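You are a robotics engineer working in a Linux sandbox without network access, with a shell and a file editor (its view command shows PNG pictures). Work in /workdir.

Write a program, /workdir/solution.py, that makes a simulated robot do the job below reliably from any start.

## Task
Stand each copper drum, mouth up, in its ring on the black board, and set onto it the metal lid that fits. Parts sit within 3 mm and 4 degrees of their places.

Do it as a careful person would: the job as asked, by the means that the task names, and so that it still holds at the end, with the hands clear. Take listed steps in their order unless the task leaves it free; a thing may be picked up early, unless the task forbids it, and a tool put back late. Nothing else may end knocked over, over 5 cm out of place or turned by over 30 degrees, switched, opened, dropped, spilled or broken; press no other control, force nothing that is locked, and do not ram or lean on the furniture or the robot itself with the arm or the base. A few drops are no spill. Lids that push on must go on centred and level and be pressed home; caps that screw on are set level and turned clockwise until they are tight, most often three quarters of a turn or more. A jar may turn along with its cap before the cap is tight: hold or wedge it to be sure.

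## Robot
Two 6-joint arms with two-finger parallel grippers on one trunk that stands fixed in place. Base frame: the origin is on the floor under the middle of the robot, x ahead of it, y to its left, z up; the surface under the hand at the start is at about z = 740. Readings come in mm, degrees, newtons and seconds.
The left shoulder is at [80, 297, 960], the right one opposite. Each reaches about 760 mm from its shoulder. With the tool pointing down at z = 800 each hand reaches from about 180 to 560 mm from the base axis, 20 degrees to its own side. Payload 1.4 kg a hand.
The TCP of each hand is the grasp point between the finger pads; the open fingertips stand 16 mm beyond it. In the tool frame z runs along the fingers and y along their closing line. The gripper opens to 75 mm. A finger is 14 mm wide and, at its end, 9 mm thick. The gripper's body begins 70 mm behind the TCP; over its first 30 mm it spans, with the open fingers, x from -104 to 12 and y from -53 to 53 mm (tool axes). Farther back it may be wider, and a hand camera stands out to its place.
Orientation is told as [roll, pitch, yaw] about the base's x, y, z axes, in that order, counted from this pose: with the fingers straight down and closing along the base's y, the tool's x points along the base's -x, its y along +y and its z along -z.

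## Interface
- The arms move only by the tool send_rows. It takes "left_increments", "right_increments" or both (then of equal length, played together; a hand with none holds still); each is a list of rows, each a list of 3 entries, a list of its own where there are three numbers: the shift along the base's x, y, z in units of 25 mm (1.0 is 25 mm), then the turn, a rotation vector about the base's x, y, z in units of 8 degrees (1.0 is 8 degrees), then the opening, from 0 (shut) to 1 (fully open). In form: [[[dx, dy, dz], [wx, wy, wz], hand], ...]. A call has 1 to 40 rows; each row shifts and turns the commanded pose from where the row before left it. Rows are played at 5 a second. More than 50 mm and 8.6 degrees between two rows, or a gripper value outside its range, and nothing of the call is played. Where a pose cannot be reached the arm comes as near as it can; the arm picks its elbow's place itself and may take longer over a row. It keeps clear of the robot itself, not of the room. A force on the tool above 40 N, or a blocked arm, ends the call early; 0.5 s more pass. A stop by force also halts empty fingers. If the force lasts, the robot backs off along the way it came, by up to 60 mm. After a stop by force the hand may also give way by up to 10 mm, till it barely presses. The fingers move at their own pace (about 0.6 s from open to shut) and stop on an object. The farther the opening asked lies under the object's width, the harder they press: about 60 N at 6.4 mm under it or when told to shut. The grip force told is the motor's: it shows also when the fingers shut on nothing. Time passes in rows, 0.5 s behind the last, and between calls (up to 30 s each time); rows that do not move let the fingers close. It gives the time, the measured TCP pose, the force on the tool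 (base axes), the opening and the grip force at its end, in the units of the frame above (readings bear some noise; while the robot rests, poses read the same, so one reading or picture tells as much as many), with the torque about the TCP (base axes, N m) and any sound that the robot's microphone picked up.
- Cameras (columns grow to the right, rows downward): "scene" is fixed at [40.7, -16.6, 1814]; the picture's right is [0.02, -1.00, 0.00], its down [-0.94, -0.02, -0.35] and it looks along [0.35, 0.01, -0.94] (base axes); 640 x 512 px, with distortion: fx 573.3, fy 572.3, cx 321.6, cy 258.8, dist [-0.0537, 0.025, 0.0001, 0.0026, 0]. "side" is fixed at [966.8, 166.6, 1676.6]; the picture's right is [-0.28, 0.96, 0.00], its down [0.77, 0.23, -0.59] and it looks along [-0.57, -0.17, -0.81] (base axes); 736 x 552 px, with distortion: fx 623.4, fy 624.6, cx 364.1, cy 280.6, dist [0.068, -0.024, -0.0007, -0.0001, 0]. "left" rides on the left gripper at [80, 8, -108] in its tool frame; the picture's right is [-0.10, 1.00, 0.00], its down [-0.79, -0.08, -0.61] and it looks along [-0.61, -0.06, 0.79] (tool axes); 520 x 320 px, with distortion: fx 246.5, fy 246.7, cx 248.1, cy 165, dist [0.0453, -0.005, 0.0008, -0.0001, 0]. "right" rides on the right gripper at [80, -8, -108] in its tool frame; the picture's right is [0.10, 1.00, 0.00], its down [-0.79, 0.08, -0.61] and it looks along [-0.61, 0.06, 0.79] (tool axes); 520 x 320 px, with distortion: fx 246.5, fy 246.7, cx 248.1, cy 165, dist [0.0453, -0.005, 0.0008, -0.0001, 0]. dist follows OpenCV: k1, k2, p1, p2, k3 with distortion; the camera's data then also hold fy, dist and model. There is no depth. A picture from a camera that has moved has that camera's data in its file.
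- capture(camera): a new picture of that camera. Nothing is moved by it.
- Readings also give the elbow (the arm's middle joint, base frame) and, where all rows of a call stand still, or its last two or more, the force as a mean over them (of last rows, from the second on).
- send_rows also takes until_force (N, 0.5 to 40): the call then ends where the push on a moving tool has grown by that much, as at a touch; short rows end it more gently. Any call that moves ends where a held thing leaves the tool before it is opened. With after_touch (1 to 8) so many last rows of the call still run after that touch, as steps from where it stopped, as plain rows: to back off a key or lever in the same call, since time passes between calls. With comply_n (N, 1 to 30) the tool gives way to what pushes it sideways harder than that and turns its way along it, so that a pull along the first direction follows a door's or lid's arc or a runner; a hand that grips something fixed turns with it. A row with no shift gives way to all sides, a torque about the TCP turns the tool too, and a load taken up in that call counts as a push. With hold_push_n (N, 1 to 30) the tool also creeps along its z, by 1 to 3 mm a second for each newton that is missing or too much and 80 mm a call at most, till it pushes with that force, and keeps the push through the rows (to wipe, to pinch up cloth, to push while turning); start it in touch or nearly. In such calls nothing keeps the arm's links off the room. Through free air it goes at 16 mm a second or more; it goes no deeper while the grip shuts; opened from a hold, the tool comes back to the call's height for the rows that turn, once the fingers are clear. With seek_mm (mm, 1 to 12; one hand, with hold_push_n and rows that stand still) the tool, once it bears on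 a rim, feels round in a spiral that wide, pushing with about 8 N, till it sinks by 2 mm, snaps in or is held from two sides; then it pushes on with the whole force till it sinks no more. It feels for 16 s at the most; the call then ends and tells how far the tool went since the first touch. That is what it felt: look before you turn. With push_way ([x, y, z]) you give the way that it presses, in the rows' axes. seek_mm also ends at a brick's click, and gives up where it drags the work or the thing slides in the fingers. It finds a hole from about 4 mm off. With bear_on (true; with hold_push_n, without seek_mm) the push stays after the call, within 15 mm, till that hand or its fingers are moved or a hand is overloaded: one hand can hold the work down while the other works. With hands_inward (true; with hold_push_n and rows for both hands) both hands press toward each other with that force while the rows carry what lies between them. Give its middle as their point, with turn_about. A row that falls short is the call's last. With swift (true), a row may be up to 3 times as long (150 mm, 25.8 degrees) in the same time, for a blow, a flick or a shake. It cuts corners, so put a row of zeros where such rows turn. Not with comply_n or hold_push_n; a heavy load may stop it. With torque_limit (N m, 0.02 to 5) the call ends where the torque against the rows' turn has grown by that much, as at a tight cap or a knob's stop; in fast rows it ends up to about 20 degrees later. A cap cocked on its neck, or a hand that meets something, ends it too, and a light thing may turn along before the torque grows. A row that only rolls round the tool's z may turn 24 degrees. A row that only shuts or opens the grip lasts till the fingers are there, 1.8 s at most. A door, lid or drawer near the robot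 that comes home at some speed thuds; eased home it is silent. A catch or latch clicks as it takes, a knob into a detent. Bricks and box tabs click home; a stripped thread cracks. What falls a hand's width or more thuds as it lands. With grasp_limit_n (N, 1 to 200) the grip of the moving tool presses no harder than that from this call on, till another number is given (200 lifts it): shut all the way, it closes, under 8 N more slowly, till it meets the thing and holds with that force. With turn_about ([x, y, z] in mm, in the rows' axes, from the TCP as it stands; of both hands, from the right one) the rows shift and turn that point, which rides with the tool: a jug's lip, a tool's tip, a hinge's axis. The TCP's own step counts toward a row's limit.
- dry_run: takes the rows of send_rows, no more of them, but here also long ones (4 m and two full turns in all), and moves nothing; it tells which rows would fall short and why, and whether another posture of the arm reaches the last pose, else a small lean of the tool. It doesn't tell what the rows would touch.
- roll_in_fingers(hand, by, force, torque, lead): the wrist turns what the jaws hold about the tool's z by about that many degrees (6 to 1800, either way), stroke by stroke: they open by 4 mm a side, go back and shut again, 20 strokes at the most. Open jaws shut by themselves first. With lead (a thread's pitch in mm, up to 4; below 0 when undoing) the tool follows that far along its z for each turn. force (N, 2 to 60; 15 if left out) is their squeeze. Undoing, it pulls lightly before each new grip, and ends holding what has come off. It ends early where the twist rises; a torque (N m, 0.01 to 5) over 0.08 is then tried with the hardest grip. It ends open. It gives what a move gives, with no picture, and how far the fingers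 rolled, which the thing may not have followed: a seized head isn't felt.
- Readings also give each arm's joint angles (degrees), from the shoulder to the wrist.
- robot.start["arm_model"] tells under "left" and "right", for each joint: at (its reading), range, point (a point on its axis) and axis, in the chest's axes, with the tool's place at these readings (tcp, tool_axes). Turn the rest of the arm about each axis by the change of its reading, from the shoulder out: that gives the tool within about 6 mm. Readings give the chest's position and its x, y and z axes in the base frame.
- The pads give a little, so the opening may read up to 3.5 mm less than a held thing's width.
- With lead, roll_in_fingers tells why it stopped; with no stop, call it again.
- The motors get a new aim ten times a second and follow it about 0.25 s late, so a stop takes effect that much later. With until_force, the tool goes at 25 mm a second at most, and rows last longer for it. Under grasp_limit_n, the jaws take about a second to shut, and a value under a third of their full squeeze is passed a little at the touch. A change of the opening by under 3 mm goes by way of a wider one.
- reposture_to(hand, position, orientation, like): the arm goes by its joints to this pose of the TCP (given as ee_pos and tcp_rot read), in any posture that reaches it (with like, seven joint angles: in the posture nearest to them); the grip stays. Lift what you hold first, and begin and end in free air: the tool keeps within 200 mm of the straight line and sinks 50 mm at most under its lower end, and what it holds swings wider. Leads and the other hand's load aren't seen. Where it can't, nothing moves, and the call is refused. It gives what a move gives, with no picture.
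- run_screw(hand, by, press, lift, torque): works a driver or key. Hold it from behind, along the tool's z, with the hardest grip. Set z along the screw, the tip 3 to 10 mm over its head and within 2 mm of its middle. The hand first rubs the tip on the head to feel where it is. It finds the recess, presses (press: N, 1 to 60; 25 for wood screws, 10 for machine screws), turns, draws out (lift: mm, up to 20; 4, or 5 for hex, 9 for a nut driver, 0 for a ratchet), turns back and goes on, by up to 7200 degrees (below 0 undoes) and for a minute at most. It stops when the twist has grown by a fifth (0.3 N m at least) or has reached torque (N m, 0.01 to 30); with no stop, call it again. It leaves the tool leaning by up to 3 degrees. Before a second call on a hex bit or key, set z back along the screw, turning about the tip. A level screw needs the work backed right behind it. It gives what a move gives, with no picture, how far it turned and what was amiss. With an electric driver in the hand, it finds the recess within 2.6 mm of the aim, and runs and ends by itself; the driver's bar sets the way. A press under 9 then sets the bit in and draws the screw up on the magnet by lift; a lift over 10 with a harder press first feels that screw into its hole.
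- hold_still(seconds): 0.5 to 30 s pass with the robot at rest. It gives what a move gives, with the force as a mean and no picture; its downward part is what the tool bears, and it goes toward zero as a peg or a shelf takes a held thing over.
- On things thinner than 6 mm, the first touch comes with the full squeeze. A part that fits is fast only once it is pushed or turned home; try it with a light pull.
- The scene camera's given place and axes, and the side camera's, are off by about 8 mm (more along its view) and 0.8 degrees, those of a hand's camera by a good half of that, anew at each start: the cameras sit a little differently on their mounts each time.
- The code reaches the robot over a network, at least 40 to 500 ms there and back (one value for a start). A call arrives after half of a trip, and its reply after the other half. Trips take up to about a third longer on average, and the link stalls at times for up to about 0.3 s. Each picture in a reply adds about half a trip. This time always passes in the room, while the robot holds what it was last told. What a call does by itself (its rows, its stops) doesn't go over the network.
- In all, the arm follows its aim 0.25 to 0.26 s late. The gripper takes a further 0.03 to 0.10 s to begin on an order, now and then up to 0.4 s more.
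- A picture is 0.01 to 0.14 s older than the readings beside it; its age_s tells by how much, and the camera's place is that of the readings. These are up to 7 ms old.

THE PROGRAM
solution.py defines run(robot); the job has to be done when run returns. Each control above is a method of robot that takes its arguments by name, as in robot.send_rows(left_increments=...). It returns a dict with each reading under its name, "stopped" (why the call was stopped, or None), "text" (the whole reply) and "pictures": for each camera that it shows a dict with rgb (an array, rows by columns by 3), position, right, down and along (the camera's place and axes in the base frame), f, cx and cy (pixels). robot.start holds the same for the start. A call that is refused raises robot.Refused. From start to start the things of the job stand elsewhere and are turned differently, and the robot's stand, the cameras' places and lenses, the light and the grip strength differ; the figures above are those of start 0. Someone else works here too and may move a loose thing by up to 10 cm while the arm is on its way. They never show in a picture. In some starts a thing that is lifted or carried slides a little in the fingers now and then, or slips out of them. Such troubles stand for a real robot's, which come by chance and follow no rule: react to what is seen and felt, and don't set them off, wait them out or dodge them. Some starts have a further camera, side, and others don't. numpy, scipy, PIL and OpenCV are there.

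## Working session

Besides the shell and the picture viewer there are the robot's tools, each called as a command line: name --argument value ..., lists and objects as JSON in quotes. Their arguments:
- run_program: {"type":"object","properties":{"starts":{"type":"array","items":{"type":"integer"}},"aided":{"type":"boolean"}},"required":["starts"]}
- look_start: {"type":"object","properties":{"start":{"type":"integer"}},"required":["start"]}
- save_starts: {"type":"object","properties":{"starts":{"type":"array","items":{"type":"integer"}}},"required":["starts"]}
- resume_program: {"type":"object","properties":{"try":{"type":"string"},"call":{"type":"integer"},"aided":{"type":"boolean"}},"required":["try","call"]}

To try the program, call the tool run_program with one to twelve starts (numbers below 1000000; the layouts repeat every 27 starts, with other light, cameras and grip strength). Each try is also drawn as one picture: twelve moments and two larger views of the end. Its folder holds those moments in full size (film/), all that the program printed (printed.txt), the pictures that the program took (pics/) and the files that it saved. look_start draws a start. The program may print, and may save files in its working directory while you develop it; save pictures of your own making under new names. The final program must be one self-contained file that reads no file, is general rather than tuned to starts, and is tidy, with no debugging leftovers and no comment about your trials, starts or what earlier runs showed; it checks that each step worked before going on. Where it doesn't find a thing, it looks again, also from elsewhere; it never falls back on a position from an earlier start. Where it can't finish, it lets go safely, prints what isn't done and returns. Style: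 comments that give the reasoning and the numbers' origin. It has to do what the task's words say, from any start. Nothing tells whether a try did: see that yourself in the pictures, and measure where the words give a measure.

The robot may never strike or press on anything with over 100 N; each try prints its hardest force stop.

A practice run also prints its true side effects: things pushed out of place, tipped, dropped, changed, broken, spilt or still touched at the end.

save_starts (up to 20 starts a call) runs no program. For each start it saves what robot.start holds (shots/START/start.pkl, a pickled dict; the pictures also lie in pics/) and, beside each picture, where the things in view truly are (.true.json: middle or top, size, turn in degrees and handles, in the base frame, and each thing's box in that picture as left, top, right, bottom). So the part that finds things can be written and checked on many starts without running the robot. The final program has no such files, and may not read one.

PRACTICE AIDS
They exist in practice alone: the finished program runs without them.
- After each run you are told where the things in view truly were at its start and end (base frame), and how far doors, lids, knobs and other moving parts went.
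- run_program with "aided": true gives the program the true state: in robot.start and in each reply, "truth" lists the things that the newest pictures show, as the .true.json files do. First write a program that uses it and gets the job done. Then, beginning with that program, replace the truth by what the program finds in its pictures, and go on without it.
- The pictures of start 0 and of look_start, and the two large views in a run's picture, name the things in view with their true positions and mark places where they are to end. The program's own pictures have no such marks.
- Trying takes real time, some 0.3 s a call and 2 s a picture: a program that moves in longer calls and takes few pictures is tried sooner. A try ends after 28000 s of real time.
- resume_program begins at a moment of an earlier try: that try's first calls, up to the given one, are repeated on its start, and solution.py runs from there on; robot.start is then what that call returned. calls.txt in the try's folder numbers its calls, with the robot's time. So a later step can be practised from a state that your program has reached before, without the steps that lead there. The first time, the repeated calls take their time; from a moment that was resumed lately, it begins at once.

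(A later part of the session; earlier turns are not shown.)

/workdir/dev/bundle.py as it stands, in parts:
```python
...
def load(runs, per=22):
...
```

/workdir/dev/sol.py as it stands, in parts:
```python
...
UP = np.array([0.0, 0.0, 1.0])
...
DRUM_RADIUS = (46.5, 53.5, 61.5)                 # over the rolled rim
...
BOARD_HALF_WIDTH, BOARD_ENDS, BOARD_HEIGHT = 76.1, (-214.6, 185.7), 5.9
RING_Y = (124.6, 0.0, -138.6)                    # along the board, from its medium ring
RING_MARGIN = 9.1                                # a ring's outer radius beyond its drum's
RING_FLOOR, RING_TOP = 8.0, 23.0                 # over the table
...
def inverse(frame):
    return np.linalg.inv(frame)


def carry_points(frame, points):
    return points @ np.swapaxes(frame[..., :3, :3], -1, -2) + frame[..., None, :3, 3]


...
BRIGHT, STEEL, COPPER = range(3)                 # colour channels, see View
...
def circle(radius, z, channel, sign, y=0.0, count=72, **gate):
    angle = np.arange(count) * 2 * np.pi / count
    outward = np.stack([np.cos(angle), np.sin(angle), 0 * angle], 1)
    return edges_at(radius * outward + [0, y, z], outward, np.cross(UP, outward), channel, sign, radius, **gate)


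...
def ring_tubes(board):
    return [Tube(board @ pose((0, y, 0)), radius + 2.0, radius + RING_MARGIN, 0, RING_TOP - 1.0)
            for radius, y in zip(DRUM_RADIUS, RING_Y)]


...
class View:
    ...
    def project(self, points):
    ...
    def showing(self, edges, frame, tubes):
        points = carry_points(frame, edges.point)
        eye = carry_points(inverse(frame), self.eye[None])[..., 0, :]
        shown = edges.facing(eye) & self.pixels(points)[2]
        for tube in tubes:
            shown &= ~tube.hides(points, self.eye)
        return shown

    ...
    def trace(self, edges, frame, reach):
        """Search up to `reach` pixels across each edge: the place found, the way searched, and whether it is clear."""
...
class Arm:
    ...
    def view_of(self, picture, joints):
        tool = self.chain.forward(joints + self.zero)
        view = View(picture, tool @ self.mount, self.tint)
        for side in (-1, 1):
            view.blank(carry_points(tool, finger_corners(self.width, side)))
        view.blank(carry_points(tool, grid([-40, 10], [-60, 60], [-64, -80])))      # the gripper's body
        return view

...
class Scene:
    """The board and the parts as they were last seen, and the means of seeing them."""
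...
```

View /workdir/runs/012_start13/film.png

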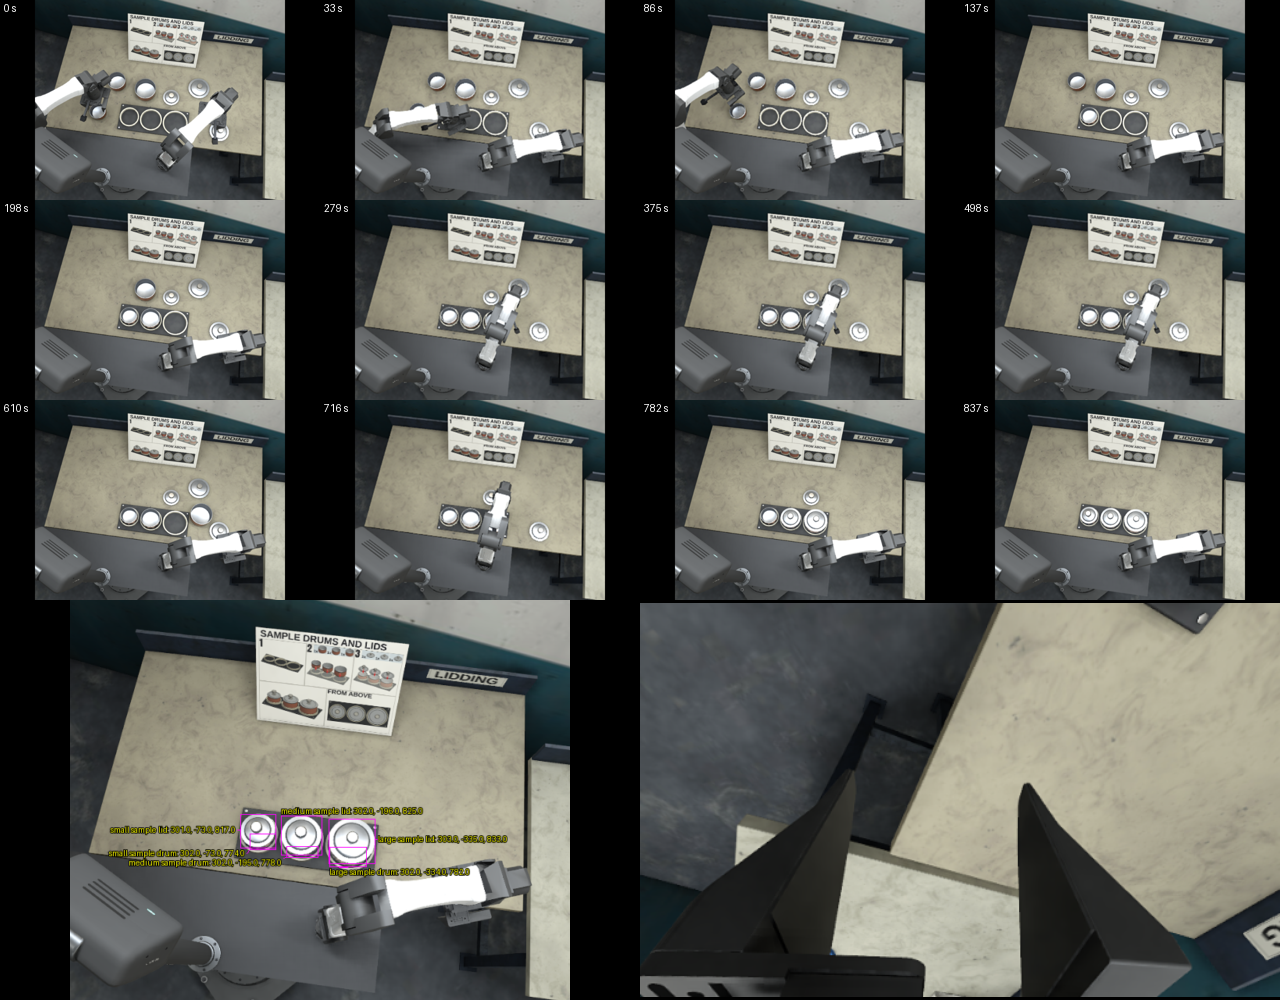

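```bash
cd /workdir && grep -E "PLAN|OFFSET|INSPECT|did not" runs/012_start13/printed.txt | sed -n '14,92p' | cut -c1-120; grep -n "calibrated\|mount" runs/012_start13/printed.txt
```

```text
[114 p 40]   OFFSET [ 0.6 -1.1 22.1] 0.3 height 24.0 aim [0. 0.]
[116 p 41]   OFFSET [ 0.8 -1.3  0.9] 0.2 height -3.2 aim [0. 0.]
[118 p 42]   OFFSET [ 0.9 -1.6  3.2] 0.5 height 3.0 aim [-0.5  0.7]
[120 p 43]   OFFSET [ 0.4 -0.2  9.3] 2.7 height 3.0 aim [-0.5  0.7]
[122 p 44]   OFFSET [0.5 0.1 2.6] 2.7 height 3.0 aim [-0.5  0.7]
[124 p 45]   OFFSET [ 2.2 -1.5  7.8] 2.6 height 3.0 aim [-0.5  0.7]
[126 p 46]   OFFSET [ 2.5  0.4 10.8] 2.0 height 3.0 aim [-0.5  0.7]
[128 p 47]   OFFSET [ 2.6  0.1 12.4] 0.9 height 3.0 aim [-0.5  0.7]
[130 p 48]   OFFSET [ 2.7 -0.1 12.7] 0.6 height 3.0 aim [-0.5  0.7]
[132 p 49]   OFFSET [ 2.6 -0.3 12.8] 0.5 height 3.0 aim [-0.5  0.7]
[134 p 50]   OFFSET [ 2.6 -0.1 12.5] 0.6 height 3.0 aim [-0.5  0.7]
[136 p 51]   OFFSET [ 2.5 -0.1 12.5] 0.6 height 3.0 aim [-0.5  0.7]
[138 p 52]   OFFSET [ 2.5 -0.2 12.5] 0.5 height 3.0 aim [-0.5  0.7]
[140 p 53]   OFFSET [ 2.4 -0.5 12.7] 0.6 height 3.0 aim [-0.5  0.7]
[142 p 54]   OFFSET [ 2.3 -0.5 12.7] 0.5 height 3.0 aim [-0.5  0.7]
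[144 p 55]   OFFSET [ 2.3 -0.5 12.7] 0.5 height 3.0 aim [-0.5  0.7]
[146 p 56]   OFFSET [ 2.2 -0.5 12.6] 0.5 height 3.0 aim [-0.5  0.7]
[148 p 57]   OFFSET [ 2.1 -0.4 12.5] 0.5 height 3.0 aim [-0.5  0.7]
[150 p 58]   OFFSET [ 1.9 -0.7 12.8] 0.4 height 3.0 aim [-0.5  0.7]
A step did not work: the large drum does not go home.
[166 p 60] PLAN large drum right [ 380. -485.  740.] [ -8.5 -59.5  64. ] lean 0 -30.0 20.0 0.9 [ 294.8 -332.5  748. ] Tr
[180 p 65]   OFFSET [ 4.8 -2.5 43.8] 0.8 height 24.0 aim [0. 0.]
[183 p 66]   OFFSET [ 0.4 -0.5 23.7] 0.5 height 24.0 aim [0. 0.]
[185 p 67]   OFFSET [ 1.8 -0.2  7.9] 2.4 height -3.2 aim [0. 0.]
[188 p 68]   OFFSET [ 1.1 -0.1 23.9] 0.9 height 24.0 aim [-0.9  1.1]
[190 p 69]   OFFSET [ 2.1 -0.7 12.2] 1.2 height -3.6 aim [-0.9  1.1]
[192 p 70]   OFFSET [ 0.2  0.2 20.7] 0.8 height 24.0 aim [-2.4  1.9]
[196 p 71]   OFFSET [-1.4  1.1 23.5] 0.3 height 24.0 aim [-2.4  1.9]
[198 p 72]   OFFSET [ 0.2  0.4 13.3] 0.4 height -4.2 aim [-2.4  1.9]
[200 p 73]   OFFSET [-0.3  1.  21.6] 0.8 height 24.0 aim [-2.5  1.7]
[202 p 74]   OFFSET [ 1.5  0.4 13. ] 0.7 height -4.6 aim [-2.5  1.7]
[205 p 75]   OFFSET [-0.2  0.8 22.4] 0.5 height 24.0 aim [-2.5  1.6]
[207 p 76]   OFFSET [ 0.5 -0.9 13.7] 0.2 height -5.0 aim [-2.5  1.6]
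[209 p 77]   OFFSET [-0.4  0.7 21. ] 0.9 height 24.0 aim [-2.5  2.1]
[211 p 78]   OFFSET [ 1.5  0.4 13. ] 0.5 height -5.4 aim [-2.5  2.1]
[213 p 79]   OFFSET [-0.6  1.6 20.5] 0.6 height 24.0 aim [-2.5  2. ]
[215 p 80]   OFFSET [ 1.5  0.8 12.9] 0.6 height -5.8 aim [-2.5  2. ]
[217 p 81]   OFFSET [-1.7  1.3 22. ] 0.9 height 24.0 aim [-2.5  1.7]
[219 p 82]   OFFSET [-0.3  1.1 12.9] 0.5 height -6.2 aim [-2.5  1.7]
[221 p 83]   OFFSET [-0.3 -0.4 21.3] 0.7 height 24.0 aim [-2.3  1.3]
[223 p 84]   OFFSET [ 0.4 -1.2 13.2] 0.4 height -6.6 aim [-2.3  1.3]
A step did not work: the large drum does not go home.
[239 p 86] PLAN large drum right [ 380. -485.  740.] [ -8.5 -59.5  64. ] lean 0 -50.0 20.0 0.9 [ 294.8 -332.5  748. ] Tr
[253 p 91]   OFFSET [ 4.9 -4.  44.1] 0.5 height 24.0 aim [0. 0.]
[255 p 92]   OFFSET [ 1.6 -0.9 22.6] 0.7 height 24.0 aim [0. 0.]
[257 p 93]   OFFSET [1.5 0.8 6.9] 2.0 height -3.2 aim [0. 0.]
[259 p 94]   OFFSET [ 2.  -0.  24.1] 1.4 height 24.0 aim [-0.6  0.3]
[263 p 95]   OFFSET [ 0.7 -1.7 25.2] 1.0 height 24.0 aim [-0.6  0.3]
[265 p 96]   OFFSET [ 2.5 -0.3 12.1] 0.6 height -3.8 aim [-0.6  0.3]
[268 p 97]   OFFSET [-0.6 -0.1 21.7] 0.4 height 24.0 aim [-2.3  0.6]
[270 p 98]   OFFSET [ 0.7 -0.5 12.6] 0.3 height -4.2 aim [-2.3  0.6]
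[273 p 99]   OFFSET [-0.2 -0.3 23.3] 0.8 height 24.0 aim [-2.5  1. ]
[275 p100]   OFFSET [ 1.4 -0.9 12.7] 0.5 height -4.6 aim [-2.5  1. ]
[277 p101]   OFFSET [-0.2  0.1 21.9] 0.7 height 24.0 aim [-2.5  1.6]
[279 p102]   OFFSET [ 1.4 -0.4 13. ] 0.5 height -5.0 aim [-2.5  1.6]
[281 p103]   OFFSET [-0.9  0.8 21.6] 0.7 height 24.0 aim [-2.5  2. ]
[283 p104]   OFFSET [-0.1  0.2 12.9] 0.4 height -5.4 aim [-2.5  2. ]
[285 p105]   OFFSET [-0.8  0.7 20.8] 1.0 height 24.0 aim [-2.5  2. ]
[287 p106]   OFFSET [ 0.9  0.3 12.3] 0.6 height -5.8 aim [-2.5  2. ]
[289 p107]   OFFSET [ 0.1  1.6 22. ] 0.8 height 24.0 aim [-2.5  2.1]
[291 p108]   OFFSET [ 0.5  1.8 12.8] 0.4 height -6.2 aim [-2.5  2.1]
[293 p109]   OFFSET [-0.9 -1.1 21.5] 0.7 height 24.0 aim [-2.5  1.1]
[295 p110]   OFFSET [ 0.8 -1.4 13.1] 0.5 height -6.6 aim [-2.5  1.1]
A step did not work: the large drum does not go home.
[311 p112] PLAN large drum right [ 380. -485.  740.] [ -8.5 -59.5  64. ] lean 0 -10.0 20.0 0.9 [ 294.8 -332.5  748. ] Tr
A step did not work: the right arm stopped in row 10 (right hand): the held thing left the tool; the commanded pose is n
[329 p117] PLAN large drum right [ 356.  -469.3  740. ] [ -8.5 -59.5  64. ] lean 0 -50.0 20.0 0.9 [ 294.8 -332.5  748. ]
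[343 p122]   OFFSET [ 4.6 -0.4 43.2] 0.7 height 24.0 aim [0. 0.]
[348 p123]   OFFSET [ 2.1 -0.6 24.6] 0.5 height 24.0 aim [0. 0.]
[350 p124]   OFFSET [ 0.9  0.4 23.9] 0.3 height 24.0 aim [0. 0.]
[352 p125]   OFFSET [ 4.5 -0.9  6.4] 0.8 height -3.4 aim [0. 0.]
[356 p126]   OFFSET [-0.1 -1.5 22.8] 0.5 height 24.0 aim [-2.5  0.5]
[358 p127]   OFFSET [-1.6 -0.5 22.8] 0.4 height 24.0 aim [-2.5  0.5]
[360 p128]   OFFSET [ 0.9 -0.1  1.2] 0.6 height -4.0 aim [-2.5  0.5]
[364 p129]   INSPECT large drum 0.81 [ 0.3 -0.3  0.3] 0.4 at [ 294.8 -332.5  748. ]
[368 p130] PLAN large lid right [ 528.4 -446.6  740. ] [ 0.  0. 41.] lean 0 70.0 -10.0 1.6 [ 295.  -332.7  809. ] True
[381 p135]   OFFSET [ 1.2  1.3 32.1] 0.9 height 11.0 aim [0. 0.]
[386 p136]   OFFSET [-1.7  0.8  8.9] 0.6 height 11.0 aim [0. 0.]
[389 p137]   OFFSET [ 0.2  0.4 11.3] 0.4 height 11.0 aim [0. 0.]
8:[ 22 p  8] left mount [ 7.8  0.6 -7.5] 1.0
18:[ 32 p 12] right mount [  3.4  -3.2 -10.7] 1.0
23:[ 32 p 12] calibrated [ 293.4 -193.9    0.6   -0.6    0.3    0.5    2.4    0.5   -1.9    0.7   -0.9    1.     0.8    0.6    1.6] [0.6 0.7 0.3 0.5 0.6 0.4] 0.93 0.91
```

```bash
cd /workdir && awk '/^\[1(0[0-9]|1[0-9]|2[0-9]|30) /' runs/012_start13/printed.txt | grep -E "mv|PLAN|OFFSET" | cut -c1-150; python3 - <<'EOF'
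import pickle, numpy as np
np.set_printoptions(suppress=True, precision=1, linewidth=200)
L=pickle.load(open('/workdir/runs/012_start13/log.pkl','rb'))
print(L[0][2]['arm_model']['right']['range'])
for n in (113,115,117,119,121,123,125,127,184,189,197,351,359):
    k,kw,o=L[n]; print(n,k,o['right_joint angles'],o['right_ee_pos'],o['right_wrist_force'],o['right_torque'],o['right_elbow'])
print(L[125][2]['text'])
print(L[197][2]['text'])
EOF
```

```text
[100 p 35]       mv r [ 474.5 -193.9  834.8] len 29.61 err [ 0.1 -1.7  3.5  0.1 -0.2 -0.1] F [-4.3, -1.2, 2.5]
[101 p 35]       mv r [ 474.5 -193.9  834.8] len 3.85 err [ 0.7 -0.7  0.5  0.  -0.2 -0. ] F [-5.0, -1.9, 0.3]
[103 p 36]       mv r [ 474.8 -193.6  806.8] len 28.53 err [ 0.7 -0.1  0.6 -0.2 -0.2  0.1] F [0.5, -0.3, 2.4]
[106 p 37]       mv r [ 474.9 -193.3  836.5] len 30.0 err [ 0.7 -1.3 -4.7 -0.6 -0.2 -0.1] F [0.2, 0.1, -5.6]
[108 p 38]       mv r [ 475.6 -194.5  898.2] len 66.49 err [ 1.6  0.3 -1.1  0.1 -0.2 -0. ] F [-1.0, -0.4, -6.0]
[109 p 38]       mv r [ 307.5 -390.1  898.2] len 259.19 err [ 4.  -1.4  1.8 -0.7 -1.1  0.1] F [5.4, 0.0, -2.6]
[110 p 38]       mv r [ 307.5 -390.1  857.3] len 42.9 err [ 4.2 -1.8  0.2 -0.4 -0.5 -0. ] F [0.0, 0.6, -0.8]
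[111 p 39]   OFFSET [ 6.4 -0.5 45.6] 1.1 height 24.0 aim [0. 0.]
[112 p 39]       mv r [ 306.2 -390.8  836.2] len 21.96 err [ 0.3 -1.4 -1.6 -0.5 -0.3 -0. ] F [0.6, -0.6, -1.4]
[113 p 39]       mv r [ 306.2 -390.8  836.2] len 2.18 err [ 0.7  0.2 -1.7  0.  -0.1  0. ] F [-3.2, 0.0, -4.6]
[114 p 40]   OFFSET [ 0.6 -1.1 22.1] 0.3 height 24.0 aim [0. 0.]
[115 p 40]       mv r [ 306.1 -389.6  809.3] len 25.22 err [ 1.8 -1.7  3.9 -0.3 -0.3  0.1] F [0.8, -0.7, 1.2]
[116 p 41]   OFFSET [ 0.8 -1.3  0.9] 0.2 height -3.2 aim [0. 0.]
[117 p 41]       mv r [ 306.6 -389.3  815.4] len 3.21 err [ 0.7 -1.7  1.3 -0.2 -0.2  0.1] F [3.0, -1.2, -5.6]
[118 p 42]   OFFSET [ 0.9 -1.6  3.2] 0.5 height 3.0 aim [-0.5  0.7]
[119 p 42]       mv r [ 305.9 -388.9  815.8] len 2.27 err [ 0.1 -0.5 -0.8  0.  -0.  -0. ] F [-2.2, -0.3, -2.3]
[120 p 43]   OFFSET [ 0.4 -0.2  9.3] 2.7 height 3.0 aim [-0.5  0.7]
[121 p 43]       mv r [ 304.2 -391.3  806.2] len 9.08 err [ 3.4 -1.7  6.1 -0.7 -0.4  0.1] F [1.5, 1.5, 5.2]
[122 p 44]   OFFSET [0.5 0.1 2.6] 2.7 height 3.0 aim [-0.5  0.7]
[123 p 44]       mv r [ 307.4 -389.4  815.1] len 4.42 err [ 0.7 -1.3  1.5 -0.  -0.4  0.1] F [-0.2, -1.4, -6.3]
[124 p 45]   OFFSET [ 2.2 -1.5  7.8] 2.6 height 3.0 aim [-0.5  0.7]
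[125 p 45]       mv r [ 304.5 -391.3  809.5] len 7.91 err [ 3.7 -1.2  3.5 -0.4 -0.3  0.1] F [3.4, 0.5, 2.3]
[126 p 46]   OFFSET [ 2.5  0.4 10.8] 2.0 height 3.0 aim [-0.5  0.7]
[127 p 46]       mv r [ 305.7 -393.7  803.3] len 10.16 err [ 2.3 -0.8  9.  -0.3 -0.8 -0.2] F [-1.5, 1.6, 5.7]
[128 p 47]   OFFSET [ 2.6  0.1 12.4] 0.9 height 3.0 aim [-0.5  0.7]
[129 p 47]       mv r [ 305.4 -394.1  802.2] len 10.41 err [ 2.6 -0.7  9.9 -0.4 -0.6 -0.1] F [-1.3, 2.0, 8.1]
[130 p 48]   OFFSET [ 2.7 -0.1 12.7] 0.6 height 3.0 aim [-0.5  0.7]
[[-148.0, 173.0], [-88.0, 118.0], [0.0, 0.0], [2.0, 175.0], [-88.0, 88.0], [2.0, 178.0], [-118.0, 118.0]]
113 send_rows [-15.2, 16.1, 0.0, 121.3, 42.0, 89.8, -36.2] [314.3, -394.9, 833.1] [-3.2, 0.0, -4.6] [-0.26, -0.06, 0.02] [151.3, -324.7, 1213.5]
115 send_rows [-15.0, 19.1, 0.0, 123.2, 37.0, 90.2, -36.1] [315.2, -395.7, 811.5] [0.8, -0.7, 1.2] [0.0, 0.13, 0.04] [163.3, -326.9, 1208.4]
117 send_rows [-14.8, 18.4, 0.0, 123.2, 37.5, 90.5, -36.0] [314.6, -395.3, 815.1] [3.0, -1.2, -5.6] [-0.16, -0.09, 0.07] [159.2, -324.8, 1209.2]
119 send_rows [-14.7, 18.7, 0.0, 123.3, 37.6, 90.2, -36.0] [313.4, -393.6, 813.4] [-2.2, -0.3, -2.3] [-0.23, -0.05, 0.02] [162.3, -326.0, 1211.2]
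121 send_rows [-16.4, 19.0, 0.0, 123.3, 36.8, 88.1, -37.8] [314.8, -397.6, 810.8] [1.5, 1.5, 5.2] [-0.16, 0.25, -0.08] [161.3, -330.2, 1208.8]
123 send_rows [-14.5, 18.4, 0.0, 123.3, 37.3, 90.7, -36.0] [315.4, -394.9, 815.1] [-0.2, -1.4, -6.3] [-0.18, -0.1, 0.04] [160.6, -328.5, 1208.2]
125 send_rows [-16.1, 18.5, 0.0, 123.8, 36.3, 88.5, -37.6] [315.4, -397.0, 811.5] [3.4, 0.5, 2.3] [-0.09, 0.2, -0.08] [161.9, -325.2, 1208.7]
127 send_rows [-17.3, 18.9, 0.0, 123.3, 36.7, 87.0, -38.7] [315.2, -399.2, 810.8] [-1.5, 1.6, 5.7] [-0.13, 0.17, -0.05] [159.6, -331.8, 1212.5]
184 send_rows [-15.1, 18.9, 0.0, 123.3, 36.8, 89.9, -36.2] [315.5, -395.3, 811.8] [-0.5, 0.6, 1.2] [-0.05, 0.21, -0.03] [160.6, -329.0, 1212.4]
189 send_rows [-17.1, 18.7, 0.0, 123.6, 36.3, 87.4, -38.6] [315.3, -399.0, 810.7] [-1.1, 0.6, 10.6] [0.03, 0.35, -0.04] [159.7, -328.5, 1211.0]
197 send_rows [-17.3, 18.4, 0.0, 124.0, 36.3, 86.5, -38.8] [313.6, -397.3, 810.4] [0.5, -1.1, 11.4] [0.04, 0.38, 0.02] [159.0, -330.1, 1212.5]
351 send_rows [-15.3, 18.8, 0.0, 122.5, 37.4, 89.9, -35.9] [318.4, -397.1, 815.2] [1.1, 1.0, 6.6] [-0.04, -0.21, -0.04] [163.8, -327.2, 1210.4]
359 send_rows [-15.2, 18.8, 0.0, 123.9, 36.0, 89.9, -35.7] [314.7, -395.5, 810.0] [0.5, 0.1, 2.8] [-0.02, 0.23, -0.01] [164.0, -324.7, 1209.1]
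time_s: 248.9
left_ee_pos: [145.8, 543.1, 1003.6]
left_tcp_rot: [-1.0, -2.6, 73.2]
left_wrist_force: [0.0, 0.5, -0.1]
left_torque: [0.04, 0.01, 0.0]
left_gripper_width: 74.8
left_grasp_force: 0.0
left_joint angles: [-71.4, 4.2, 0.0, 94.5, 78.7, 89.1, 1.8]
left_elbow: [74.2, 337.7, 1223.8]
right_ee_pos: [315.4, -397.0, 811.5]
right_tcp_rot: [0.3, -2.1, 21.6]
right_wrist_force: [3.4, 0.5, 2.3]
right_torque: [-0.09, 0.2, -0.08]
right_gripper_width: 4.2
right_grasp_force: 51.1
right_joint angles: [-16.1, 18.5, 0.0, 123.8, 36.3, 88.5, -37.6]
right_elbow: [161.9, -325.2, 1208.7]
right joints allow a turn about the tool's z of: [170.0, -80.0]
chest position: [-0.1, -0.1, 959.8]
chest axes: [[1.0, 0.0, 0.0], [0.0, 1.0, -0.0001], [0.0, 0.0001, 1.0]]
time_s: 372.0
left_ee_pos: [145.9, 542.8, 1004.2]
left_tcp_rot: [-1.0, -2.7, 73.2]
left_wrist_force: [-0.1, 0.0, -0.3]
left_torque: [0.03, 0.0, 0.03]
left_gripper_width: 74.8
left_grasp_force: 0.1
left_joint angles: [-71.4, 4.0, 0.0, 94.5, 78.7, 89.0, 1.7]
left_elbow: [72.4, 337.6, 1220.4]
right_ee_pos: [313.6, -397.3, 810.4]
right_tcp_rot: [2.0, -3.2, 21.4]
right_wrist_force: [0.5, -1.1, 11.4]
right_torque: [0.04, 0.38, 0.02]
right_gripper_width: 3.8
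right_grasp_force: 51.0
right_joint angles: [-17.3, 18.4, 0.0, 124.0, 36.3, 86.5, -38.8]
right_elbow: [159.0, -330.1, 1212.5]
right joints allow a turn about the tool's z of: [170.0, -80.0]
chest position: [-0.2, 0.0, 959.8]
chest axes: [[1.0, 0.0, 0.0001], [0.0, 1.0, -0.0001], [-0.0001, 0.0001, 1.0]]
```

```bash
cd /workdir && grep -E "held|board " runs/012_start13/printed.txt | awk '/^\[(11[0-9]|12[0-9]|18[0-9]|19[0-2]) /' | cut -c1-140; cat dev/replay.py | head -50; OMP_NUM_THREADS=1 timeout 550 python3 dev/ov.py runs/012_start13 116:drum 120:drum 128:drum 198:drum
```

```text
[111 p 39]   held 0.86 0.96 113 4.2 [ 0.   0.2 -0.  -0.  -0.1 -0. ] tcp in part [ -7.7 -58.6  63.3]
[111 p 39]   board 0.95 99 [-1.7 -2.  -1.9 -0.9  0.4 -0.2]
[114 p 40]   held 0.79 0.9 114 4.2 [-0.   0.  -0.   0.1  0.  -0. ] tcp in part [ -7.7 -58.6  63.4]
[114 p 40]   board 0.96 99 [-2.4 -0.5 -1.8 -0.9  0.6  0.1]
[116 p 41]   held 0.72 0.89 108 4.2 [ 0.   0.4  0.   0.1 -0.  -0. ] tcp in part [ -7.8 -58.8  63.5]
[116 p 41]   board 0.98 84 [-1.2 -1.1 -3.1 -1.2  0.4  0.1]
[118 p 42]   held 0.8 0.91 114 4.2 [-0.  -0.3  0.  -0.1  0.  -0. ] tcp in part [ -7.7 -58.7  63.4]
[118 p 42]   board 0.95 84 [-2.3 -0.9 -2.2 -1.1  0.6  0.1]
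[120 p 43]   held 0.79 0.92 111 4.2 [ 0.  -0.2  0.1 -0.1 -0.   0. ] tcp in part [ -7.7 -58.6  63.2]
[120 p 43]   board 0.74 109 [-2.5 -0.1 -3.2  1.4 -0.1 -0.2]
[122 p 44]   held 0.71 0.82 104 4.2 [-0.4 -0.   0.2  0.9 -0.1  0. ] tcp in part [ -6.9 -57.8  63.9]
[122 p 44]   board 0.91 86 [-0.7 -2.2 -2.8 -0.9  0.4 -0.2]
[124 p 45]   held 0.76 0.89 112 4.2 [ 0.3  0.2 -0.4 -0.9  0.2 -0. ] tcp in part [ -7.8 -58.8  63.5]
[124 p 45]   board 0.74 106 [-2.2 -0.9 -2.8  0.7 -0.5 -0.1]
[126 p 46]   held 0.7 0.88 112 4.2 [-0.1  0.2  0.2  0.1  0.2 -0. ] tcp in part [ -8.  -58.8  63.4]
[126 p 46]   board 0.81 102 [-1.  -1.5 -3.7  2.1  0.2 -0.5]
[128 p 47]   held 0.85 0.94 101 4.2 [-0.   0.2 -0.2 -0.   0.  -0. ] tcp in part [ -8.  -59.   63.6]
[128 p 47]   board 0.72 101 [-0.9 -1.2 -4.   2.4  0.  -0.5]
[180 p 65]   held 0.84 0.94 114 3.8 [-0.3  0.1 -0.2 -0.7  0.5 -0. ] tcp in part [ -7.7 -58.4  63.6]
[180 p 65]   board 0.93 99 [-2.4 -1.3 -2.2 -1.   0.6  0.1]
[183 p 66]   held 0.79 0.93 113 3.8 [-0.   0.1 -0.1 -0.  -0.  -0. ] tcp in part [ -7.7 -58.6  63.6]
[183 p 66]   board 0.96 101 [-2.2 -1.2 -2.  -1.   0.6  0.1]
[185 p 67]   held 0.69 0.86 114 3.8 [-0.   0.2  0.3  0.2  0.   0. ] tcp in part [ -7.6 -58.6  63.5]
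[185 p 67]   board 0.75 105 [-1.1 -1.3 -3.7  1.4 -0.3 -0.4]
[188 p 68]   held 0.83 0.95 112 3.8 [-0.1 -0.2 -0.2 -0.2  0.1 -0. ] tcp in part [ -7.6 -58.6  63.6]
[188 p 68]   board 0.78 101 [-2.3 -0.8 -3.2  2.   0.  -0.4]
[190 p 69]   held 0.86 0.95 99 3.8 [-0.2  0.8  0.1  0.4  0.2  0. ] tcp in part [ -7.8 -59.   63.9]
[190 p 69]   board 0.76 100 [-0.7 -1.  -4.4  2.5  0.  -0.4]
[192 p 70]   held 0.8 0.91 113 3.8 [-0.  -0.7 -0.  -0.3  0.  -0. ] tcp in part [ -7.7 -58.7  63.6]
[192 p 70]   board 0.77 101 [-2.  -0.7 -3.1  2.4  0.2 -0.4]
"""python3 dev/replay.py RUN [solution-file] : replays the logged replies; every View.fit result is kept in FITS."""
import sys, pickle, glob, os, numpy as np, cv2, re
class Done(BaseException): pass
class Replay:
    class Refused(Exception): pass
    def __init__(s, run):
        s.log = pickle.load(open(run + '/log.pkl', 'rb')); s.i = 0
        s.files = [f for f in sorted(glob.glob(run + '/pics/*.png'), key=lambda f: int(os.path.basename(f).split('_')[0])) if not os.path.basename(f).startswith('000')]
        s.p = 0; s.start = s.log[0][2]
        for c, p in s.start['pictures'].items(): p['rgb'] = cv2.imread(f'{run}/pics/000_{c}.png')[..., ::-1]
    def __getattr__(s, k):
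        def f(**kw):
            s.i += 1
            if s.i >= len(s.log) or s.log[s.i][0] != k: raise Done(f'call {s.i}: {k}')
            o = dict(s.log[s.i][2]); o['pictures'] = {c: dict(p) for c, p in o['pictures'].items()}
            for c, p in o['pictures'].items():
                assert s.files[s.p].endswith(c + '.png'), (s.files[s.p], c)
                p['rgb'] = cv2.imread(s.files[s.p])[..., ::-1]; p['file'] = s.files[s.p]; s.p += 1
            return o
        return f
def harvest(run, quiet=True):
    """Re-run the run's own solution; returns its module dict and a list of fits (picture, placement, tint, free, edges, pose, tubes, match, caller)."""
    import runpy, io, contextlib, inspect
    g = {'__name__': 'sol_replay'}; import types
    mod = types.ModuleType('sol_replay'); sys.modules['sol_replay'] = mod
    exec(compile(open(run + '/solution.py').read(), 'solution.py', 'exec'), mod.__dict__)
    V = mod.View; fits = []; init, fit = V.__init__, V.fit
    def i2(self, picture, *a, **k): init(self, picture, *a, **k); self.picture = picture
    def f2(self, edges, start, expected, slack, tubes=(), *a, **k):
        m = fit(self, edges, start, expected, slack, tubes, *a, **k)
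        st = [f.function for f in inspect.stack(0)[1:7]]
        part = next((f.frame.f_locals['part'] for f in inspect.stack(0)[1:7] if 'part' in f.frame.f_locals), None)
        fits.append(dict(file=self.picture.get('file'), cam={k: v for k, v in self.picture.items() if k != 'rgb'}, placement=self.placement, tint=self.tint, free=np.packbits(self.free), pose=m.pose, start=start, score=m.score, share=m.share, count=m.count,
                         tubes=[(t.frame, t.inner, t.outer, t.foot, t.top) for t in tubes], stack=st, name=part.name if part is not None and edges is part.edges else 'board', call=mod._REC.n))
        return m
    V.__init__, V.fit = i2, f2
    with contextlib.redirect_stdout(io.StringIO() if quiet else sys.stdout):
        try: mod.run(Replay(run))
        except Done as e: print('done', e, file=sys.stderr)
        except Exception as e: print('exc', repr(e), file=sys.stderr)
    best = {}
    for f in fits:
        k = (f['file'], f['name'])
        if k not in best or f['score'] > best[k]['score']: best[k] = f
    out = list(best.values()); pickle.dump(out, open(run + '/fits.pkl', 'wb'))
    return out
if __name__ == '__main__':
    for r in sys.argv[1:]: print(r, len(harvest(r)))
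```

```bash
cd /workdir && OMP_NUM_THREADS=1 timeout 550 python3 dev/ov.py runs/012_start13 118:board 120:board 128:board 188:board; cat dev/harv.py dev/evalm.py
```

```text
"""harv.py RUN... : replay, keep every see_board picture with the scene's state -> RUN/boards.pkl"""
import sys, pickle, types, io, contextlib, inspect, numpy as np
sys.path.insert(0, '/workdir/dev')
from replay import Replay, Done
def harvest(run):
    mod = types.ModuleType('sol_replay'); sys.modules['sol_replay'] = mod
    exec(compile(open(run + '/solution.py').read(), 'solution.py', 'exec'), mod.__dict__)
    V = mod.View; init = V.__init__; out = []; epoch = {}
    def i2(self, picture, *a, **k): init(self, picture, *a, **k); self.picture = picture
    V.__init__ = i2
    sb = mod.Scene.see_board; pk = mod.Job.pick
    def p2(self, part, plan): epoch[part.name] = epoch.get(part.name, 0) + 1; return pk(self, part, plan)
    mod.Job.pick = p2
    def s2(self, view, around, part, part_pose):
        b = sb(self, view, around, part, part_pose)
        out.append(dict(file=view.picture['file'], cam={k: v for k, v in view.picture.items() if k != 'rgb'}, placement=view.placement, tint=view.tint, free=np.packbits(view.free),
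                        board=b, scene_board=self.board, part=part.name, part_pose=part_pose, caller=inspect.stack(0)[1].function, call=mod._REC.n, seat=self.seat(part),
                        parts={p.name: (p.pose, p.seated, epoch.get(p.name, 0)) for p in self.parts}))
        return b
    mod.Scene.see_board = s2
    with contextlib.redirect_stdout(io.StringIO()):
        try: mod.run(Replay(run))
        except Done as e: print('done', e, file=sys.stderr)
    pickle.dump(out, open(run + '/boards.pkl', 'wb')); return out
for r in sys.argv[1:]: print(r, len(harvest(r)))
"""Re-measure the logged placement pictures with the current model."""
import sys, pickle, glob; sys.path.insert(0, '/workdir/dev')
import sol; from sol import *
import ov
sol.note = lambda *a: None
np.set_printoptions(suppress=True, linewidth=200, precision=1, floatmode='fixed', sign=' ')
class R: start = {'pictures': {}}
def measure(runs, which=None, show=True):
    res = []
    for r in runs:
        recs = pickle.load(open(r + '/boards.pkl', 'rb')); mine = {}
        for i, f in enumerate(recs):
            old = inverse(f['board'] @ f['seat']) @ f['part_pose']
            if which and not which(f, old) and f['caller'] != 'inspect': continue
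            sc = Scene(R, []); sc.board = f['scene_board']
            for p in sc.parts:
                p.pose, p.seated, _ = f['parts'][p.name]
                if p.seated and p.name in mine: p.pose = mine[p.name]
                if p.name == f['part']: part = p
            v = ov.view_of(f); m = sc.see(v, part, f['part_pose'], IN_HAND)
            b = sc.see_board(v, f['board'], part, m.pose); seat = sc.seat(part)
            off = inverse(b @ seat) @ m.pose; tilt = angle_between(off[:3, 2], UP)
            if f['caller'] == 'inspect': mine[part.name] = sc.board @ seat @ pose((*off[:2, 3], 0))
            res.append((r, f['call'], f['part'], f['caller'], off[:3, 3], tilt, m.score))
            if show: print(r[-10:], f['call'], f'{f["part"]:12s} {f["caller"][:4]} old', old[:3, 3], f'{angle_between(old[:3, 2], UP):.1f}', 'new', off[:3, 3], f'{tilt:.1f} score {m.score:.2f}')
    return res
if __name__ == '__main__':
    measure(sys.argv[1:], lambda f, o: o[2, 3] < 9 and f['part'] == 'large lid' or o[2, 3] < 2.2)
```

View /tmp/m.png

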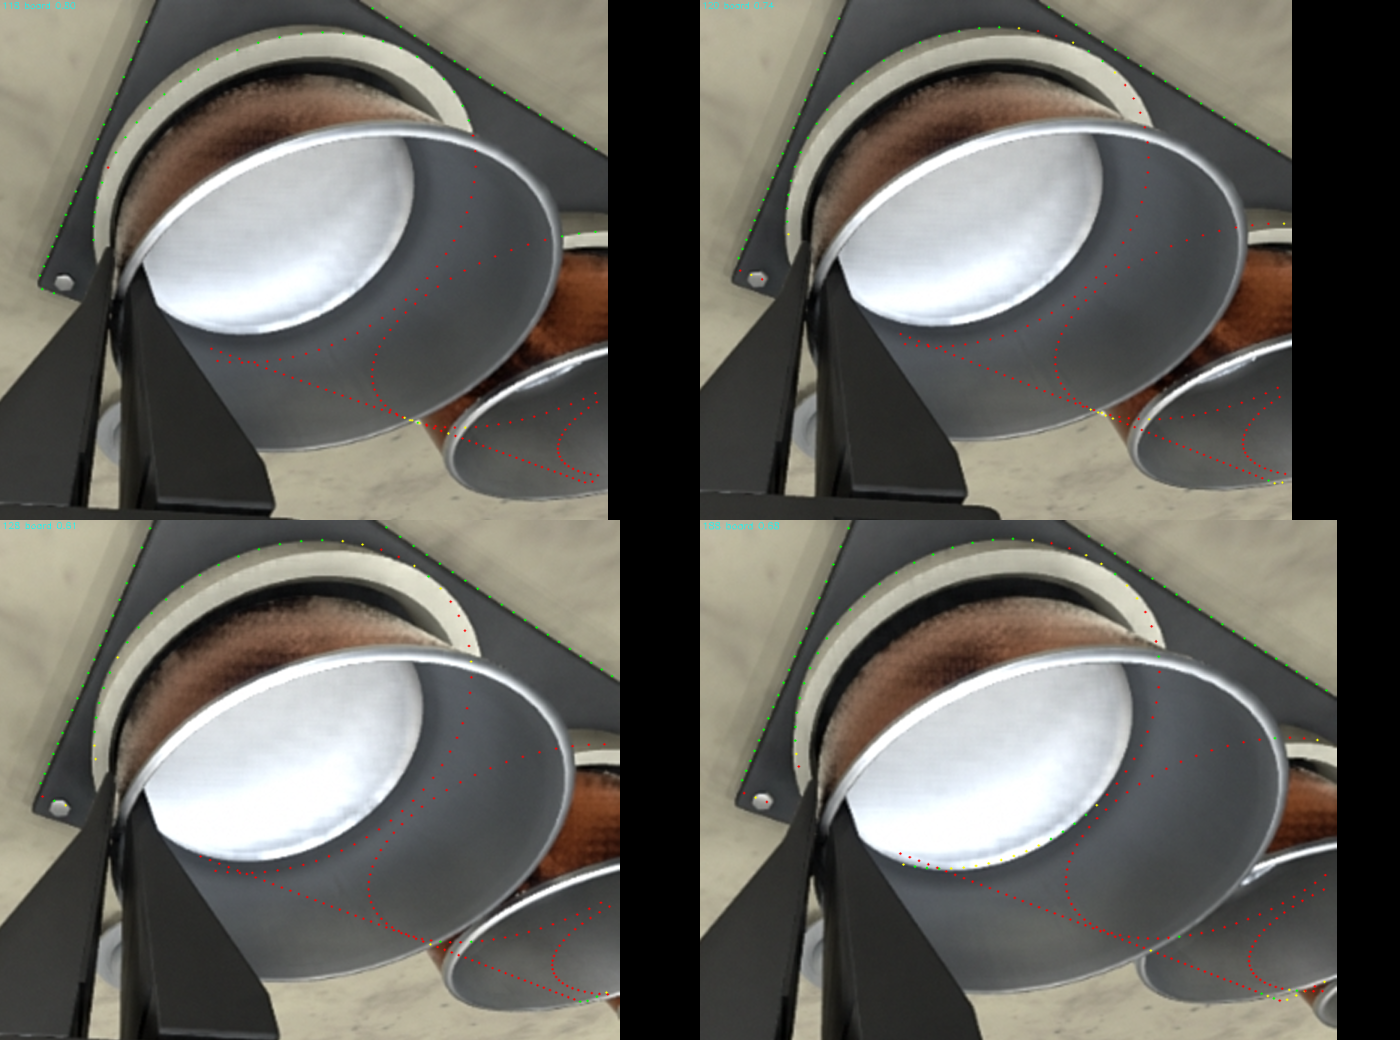

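```bash
cd /workdir && export OMP_NUM_THREADS=1 && (python3 dev/harv.py runs/012_start9 runs/012_start10 runs/012_start11 runs/012_start12 runs/012_start13 & python3 dev/harv.py runs/012_start14 runs/012_start15 runs/012_start16 runs/012_start17; wait)
```

```text
runs/012_start14 29
runs/012_start15 27
runs/012_start16 29
runs/012_start17 30
runs/012_start9 30
runs/012_start10 28
runs/012_start11 32
runs/012_start12 29
runs/012_start13 92
```

```bash
cd /workdir && cat > dev/calring.py <<'EOF'
import sys, pickle, glob; sys.path.insert(0, '/workdir/dev')
import sol; from sol import *
import ov
np.set_printoptions(suppress=True, linewidth=200, precision=2)
class R: start = {'pictures': {}}
rows = {}
for r in sorted(glob.glob('runs/012_*')):
    if r.endswith('13'): continue
    for f in pickle.load(open(r + '/boards.pkl', 'rb'))[::2]:
        sc = Scene(R, []); sc.board = f['scene_board']
        for p in sc.parts:
            p.pose, p.seated, _ = f['parts'][p.name]
            if p.name == f['part']: part = p
        v = ov.view_of(f); b = f['board']; shift = b @ inverse(sc.board)
        tubes = ring_tubes(b) + part.tubes(f['part_pose']) + [t for o in sc.parts if o is not part and o.pose is not None for t in o.tubes(shift @ o.pose)]
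        for name, dr, z, sign, gate in (('top', RING_MARGIN, RING_TOP, 1, {}), ('foot', RING_MARGIN + 0.01, BOARD_HEIGHT, 1, dict(rise=17., least=3.)), ('inner', 2.0, RING_TOP, -1, {})):
            for s in range(3):
                e = circle(DRUM_RADIUS[s] + dr, z, BRIGHT, sign, RING_Y[s], **gate)
                own = [t for i, t in enumerate(tubes) if i != s]
                e = e[v.showing(e, b, own)]
                if len(e.point) < 3: continue
                found, n, clear = v.trace(e, b, 4)
                P = v.project(carry_points(b, e.point)); Q = v.project(carry_points(b, e.point + e.outward)); Z = v.project(carry_points(b, e.point + UP))
                for k in range(len(P)): rows.setdefault(name, []).append((s, clear[k], ((found - P) * n).sum(1)[k], ((Q - P) * n).sum(1)[k], ((Z - P) * n).sum(1)[k], sc.drums[s].seated or part is sc.drums[s]))
for name, a in rows.items():
    a = np.array(a, float)
    for s in range(3):
      for full in (0, 1):
        b = a[(a[:, 0] == s) & (a[:, 5] == full)]
        if len(b) < 20: continue
        c = b[b[:, 1] > 0]
        x = least_squares(lambda x: c[:, 3:5] @ x - c[:, 2], [0, 0], loss='cauchy', f_scale=.4).x
        print(name, s, full, len(b), 'clear', b[:, 1].mean().round(2), 'dr dz', x, 'within .9', (np.abs(c[:, 3:5] @ x - c[:, 2]) < .9).mean().round(2))
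EOF
OMP_NUM_THREADS=1 python3 dev/calring.py
```

```text
top 0 1 1970 clear 1.0 dr dz [0.02 0.15] within .9 0.99
top 1 0 604 clear 1.0 dr dz [0.01 0.05] within .9 1.0
top 1 1 1848 clear 0.99 dr dz [0.01 0.16] within .9 0.97
top 2 0 1000 clear 1.0 dr dz [-0.02  0.01] within .9 1.0
top 2 1 1119 clear 0.99 dr dz [-0.    0.15] within .9 0.92
foot 0 1 743 clear 0.76 dr dz [-0.27  1.11] within .9 0.99
foot 1 0 180 clear 0.31 dr dz [-0.2   1.19] within .9 0.96
foot 1 1 683 clear 0.9 dr dz [-0.15  1.22] within .9 0.99
foot 2 0 138 clear 0.53 dr dz [-0.29  1.18] within .9 0.95
foot 2 1 278 clear 0.77 dr dz [0.27 3.02] within .9 0.99
inner 0 1 907 clear 1.0 dr dz [0.79 0.57] within .9 0.93
inner 1 0 670 clear 1.0 dr dz [0.52 0.07] within .9 0.87
inner 1 1 618 clear 1.0 dr dz [0.83 0.52] within .9 0.98
inner 2 0 1003 clear 0.98 dr dz [0.39 0.3 ] within .9 0.77
inner 2 1 540 clear 1.0 dr dz [0.87 0.5 ] within .9 0.98
```

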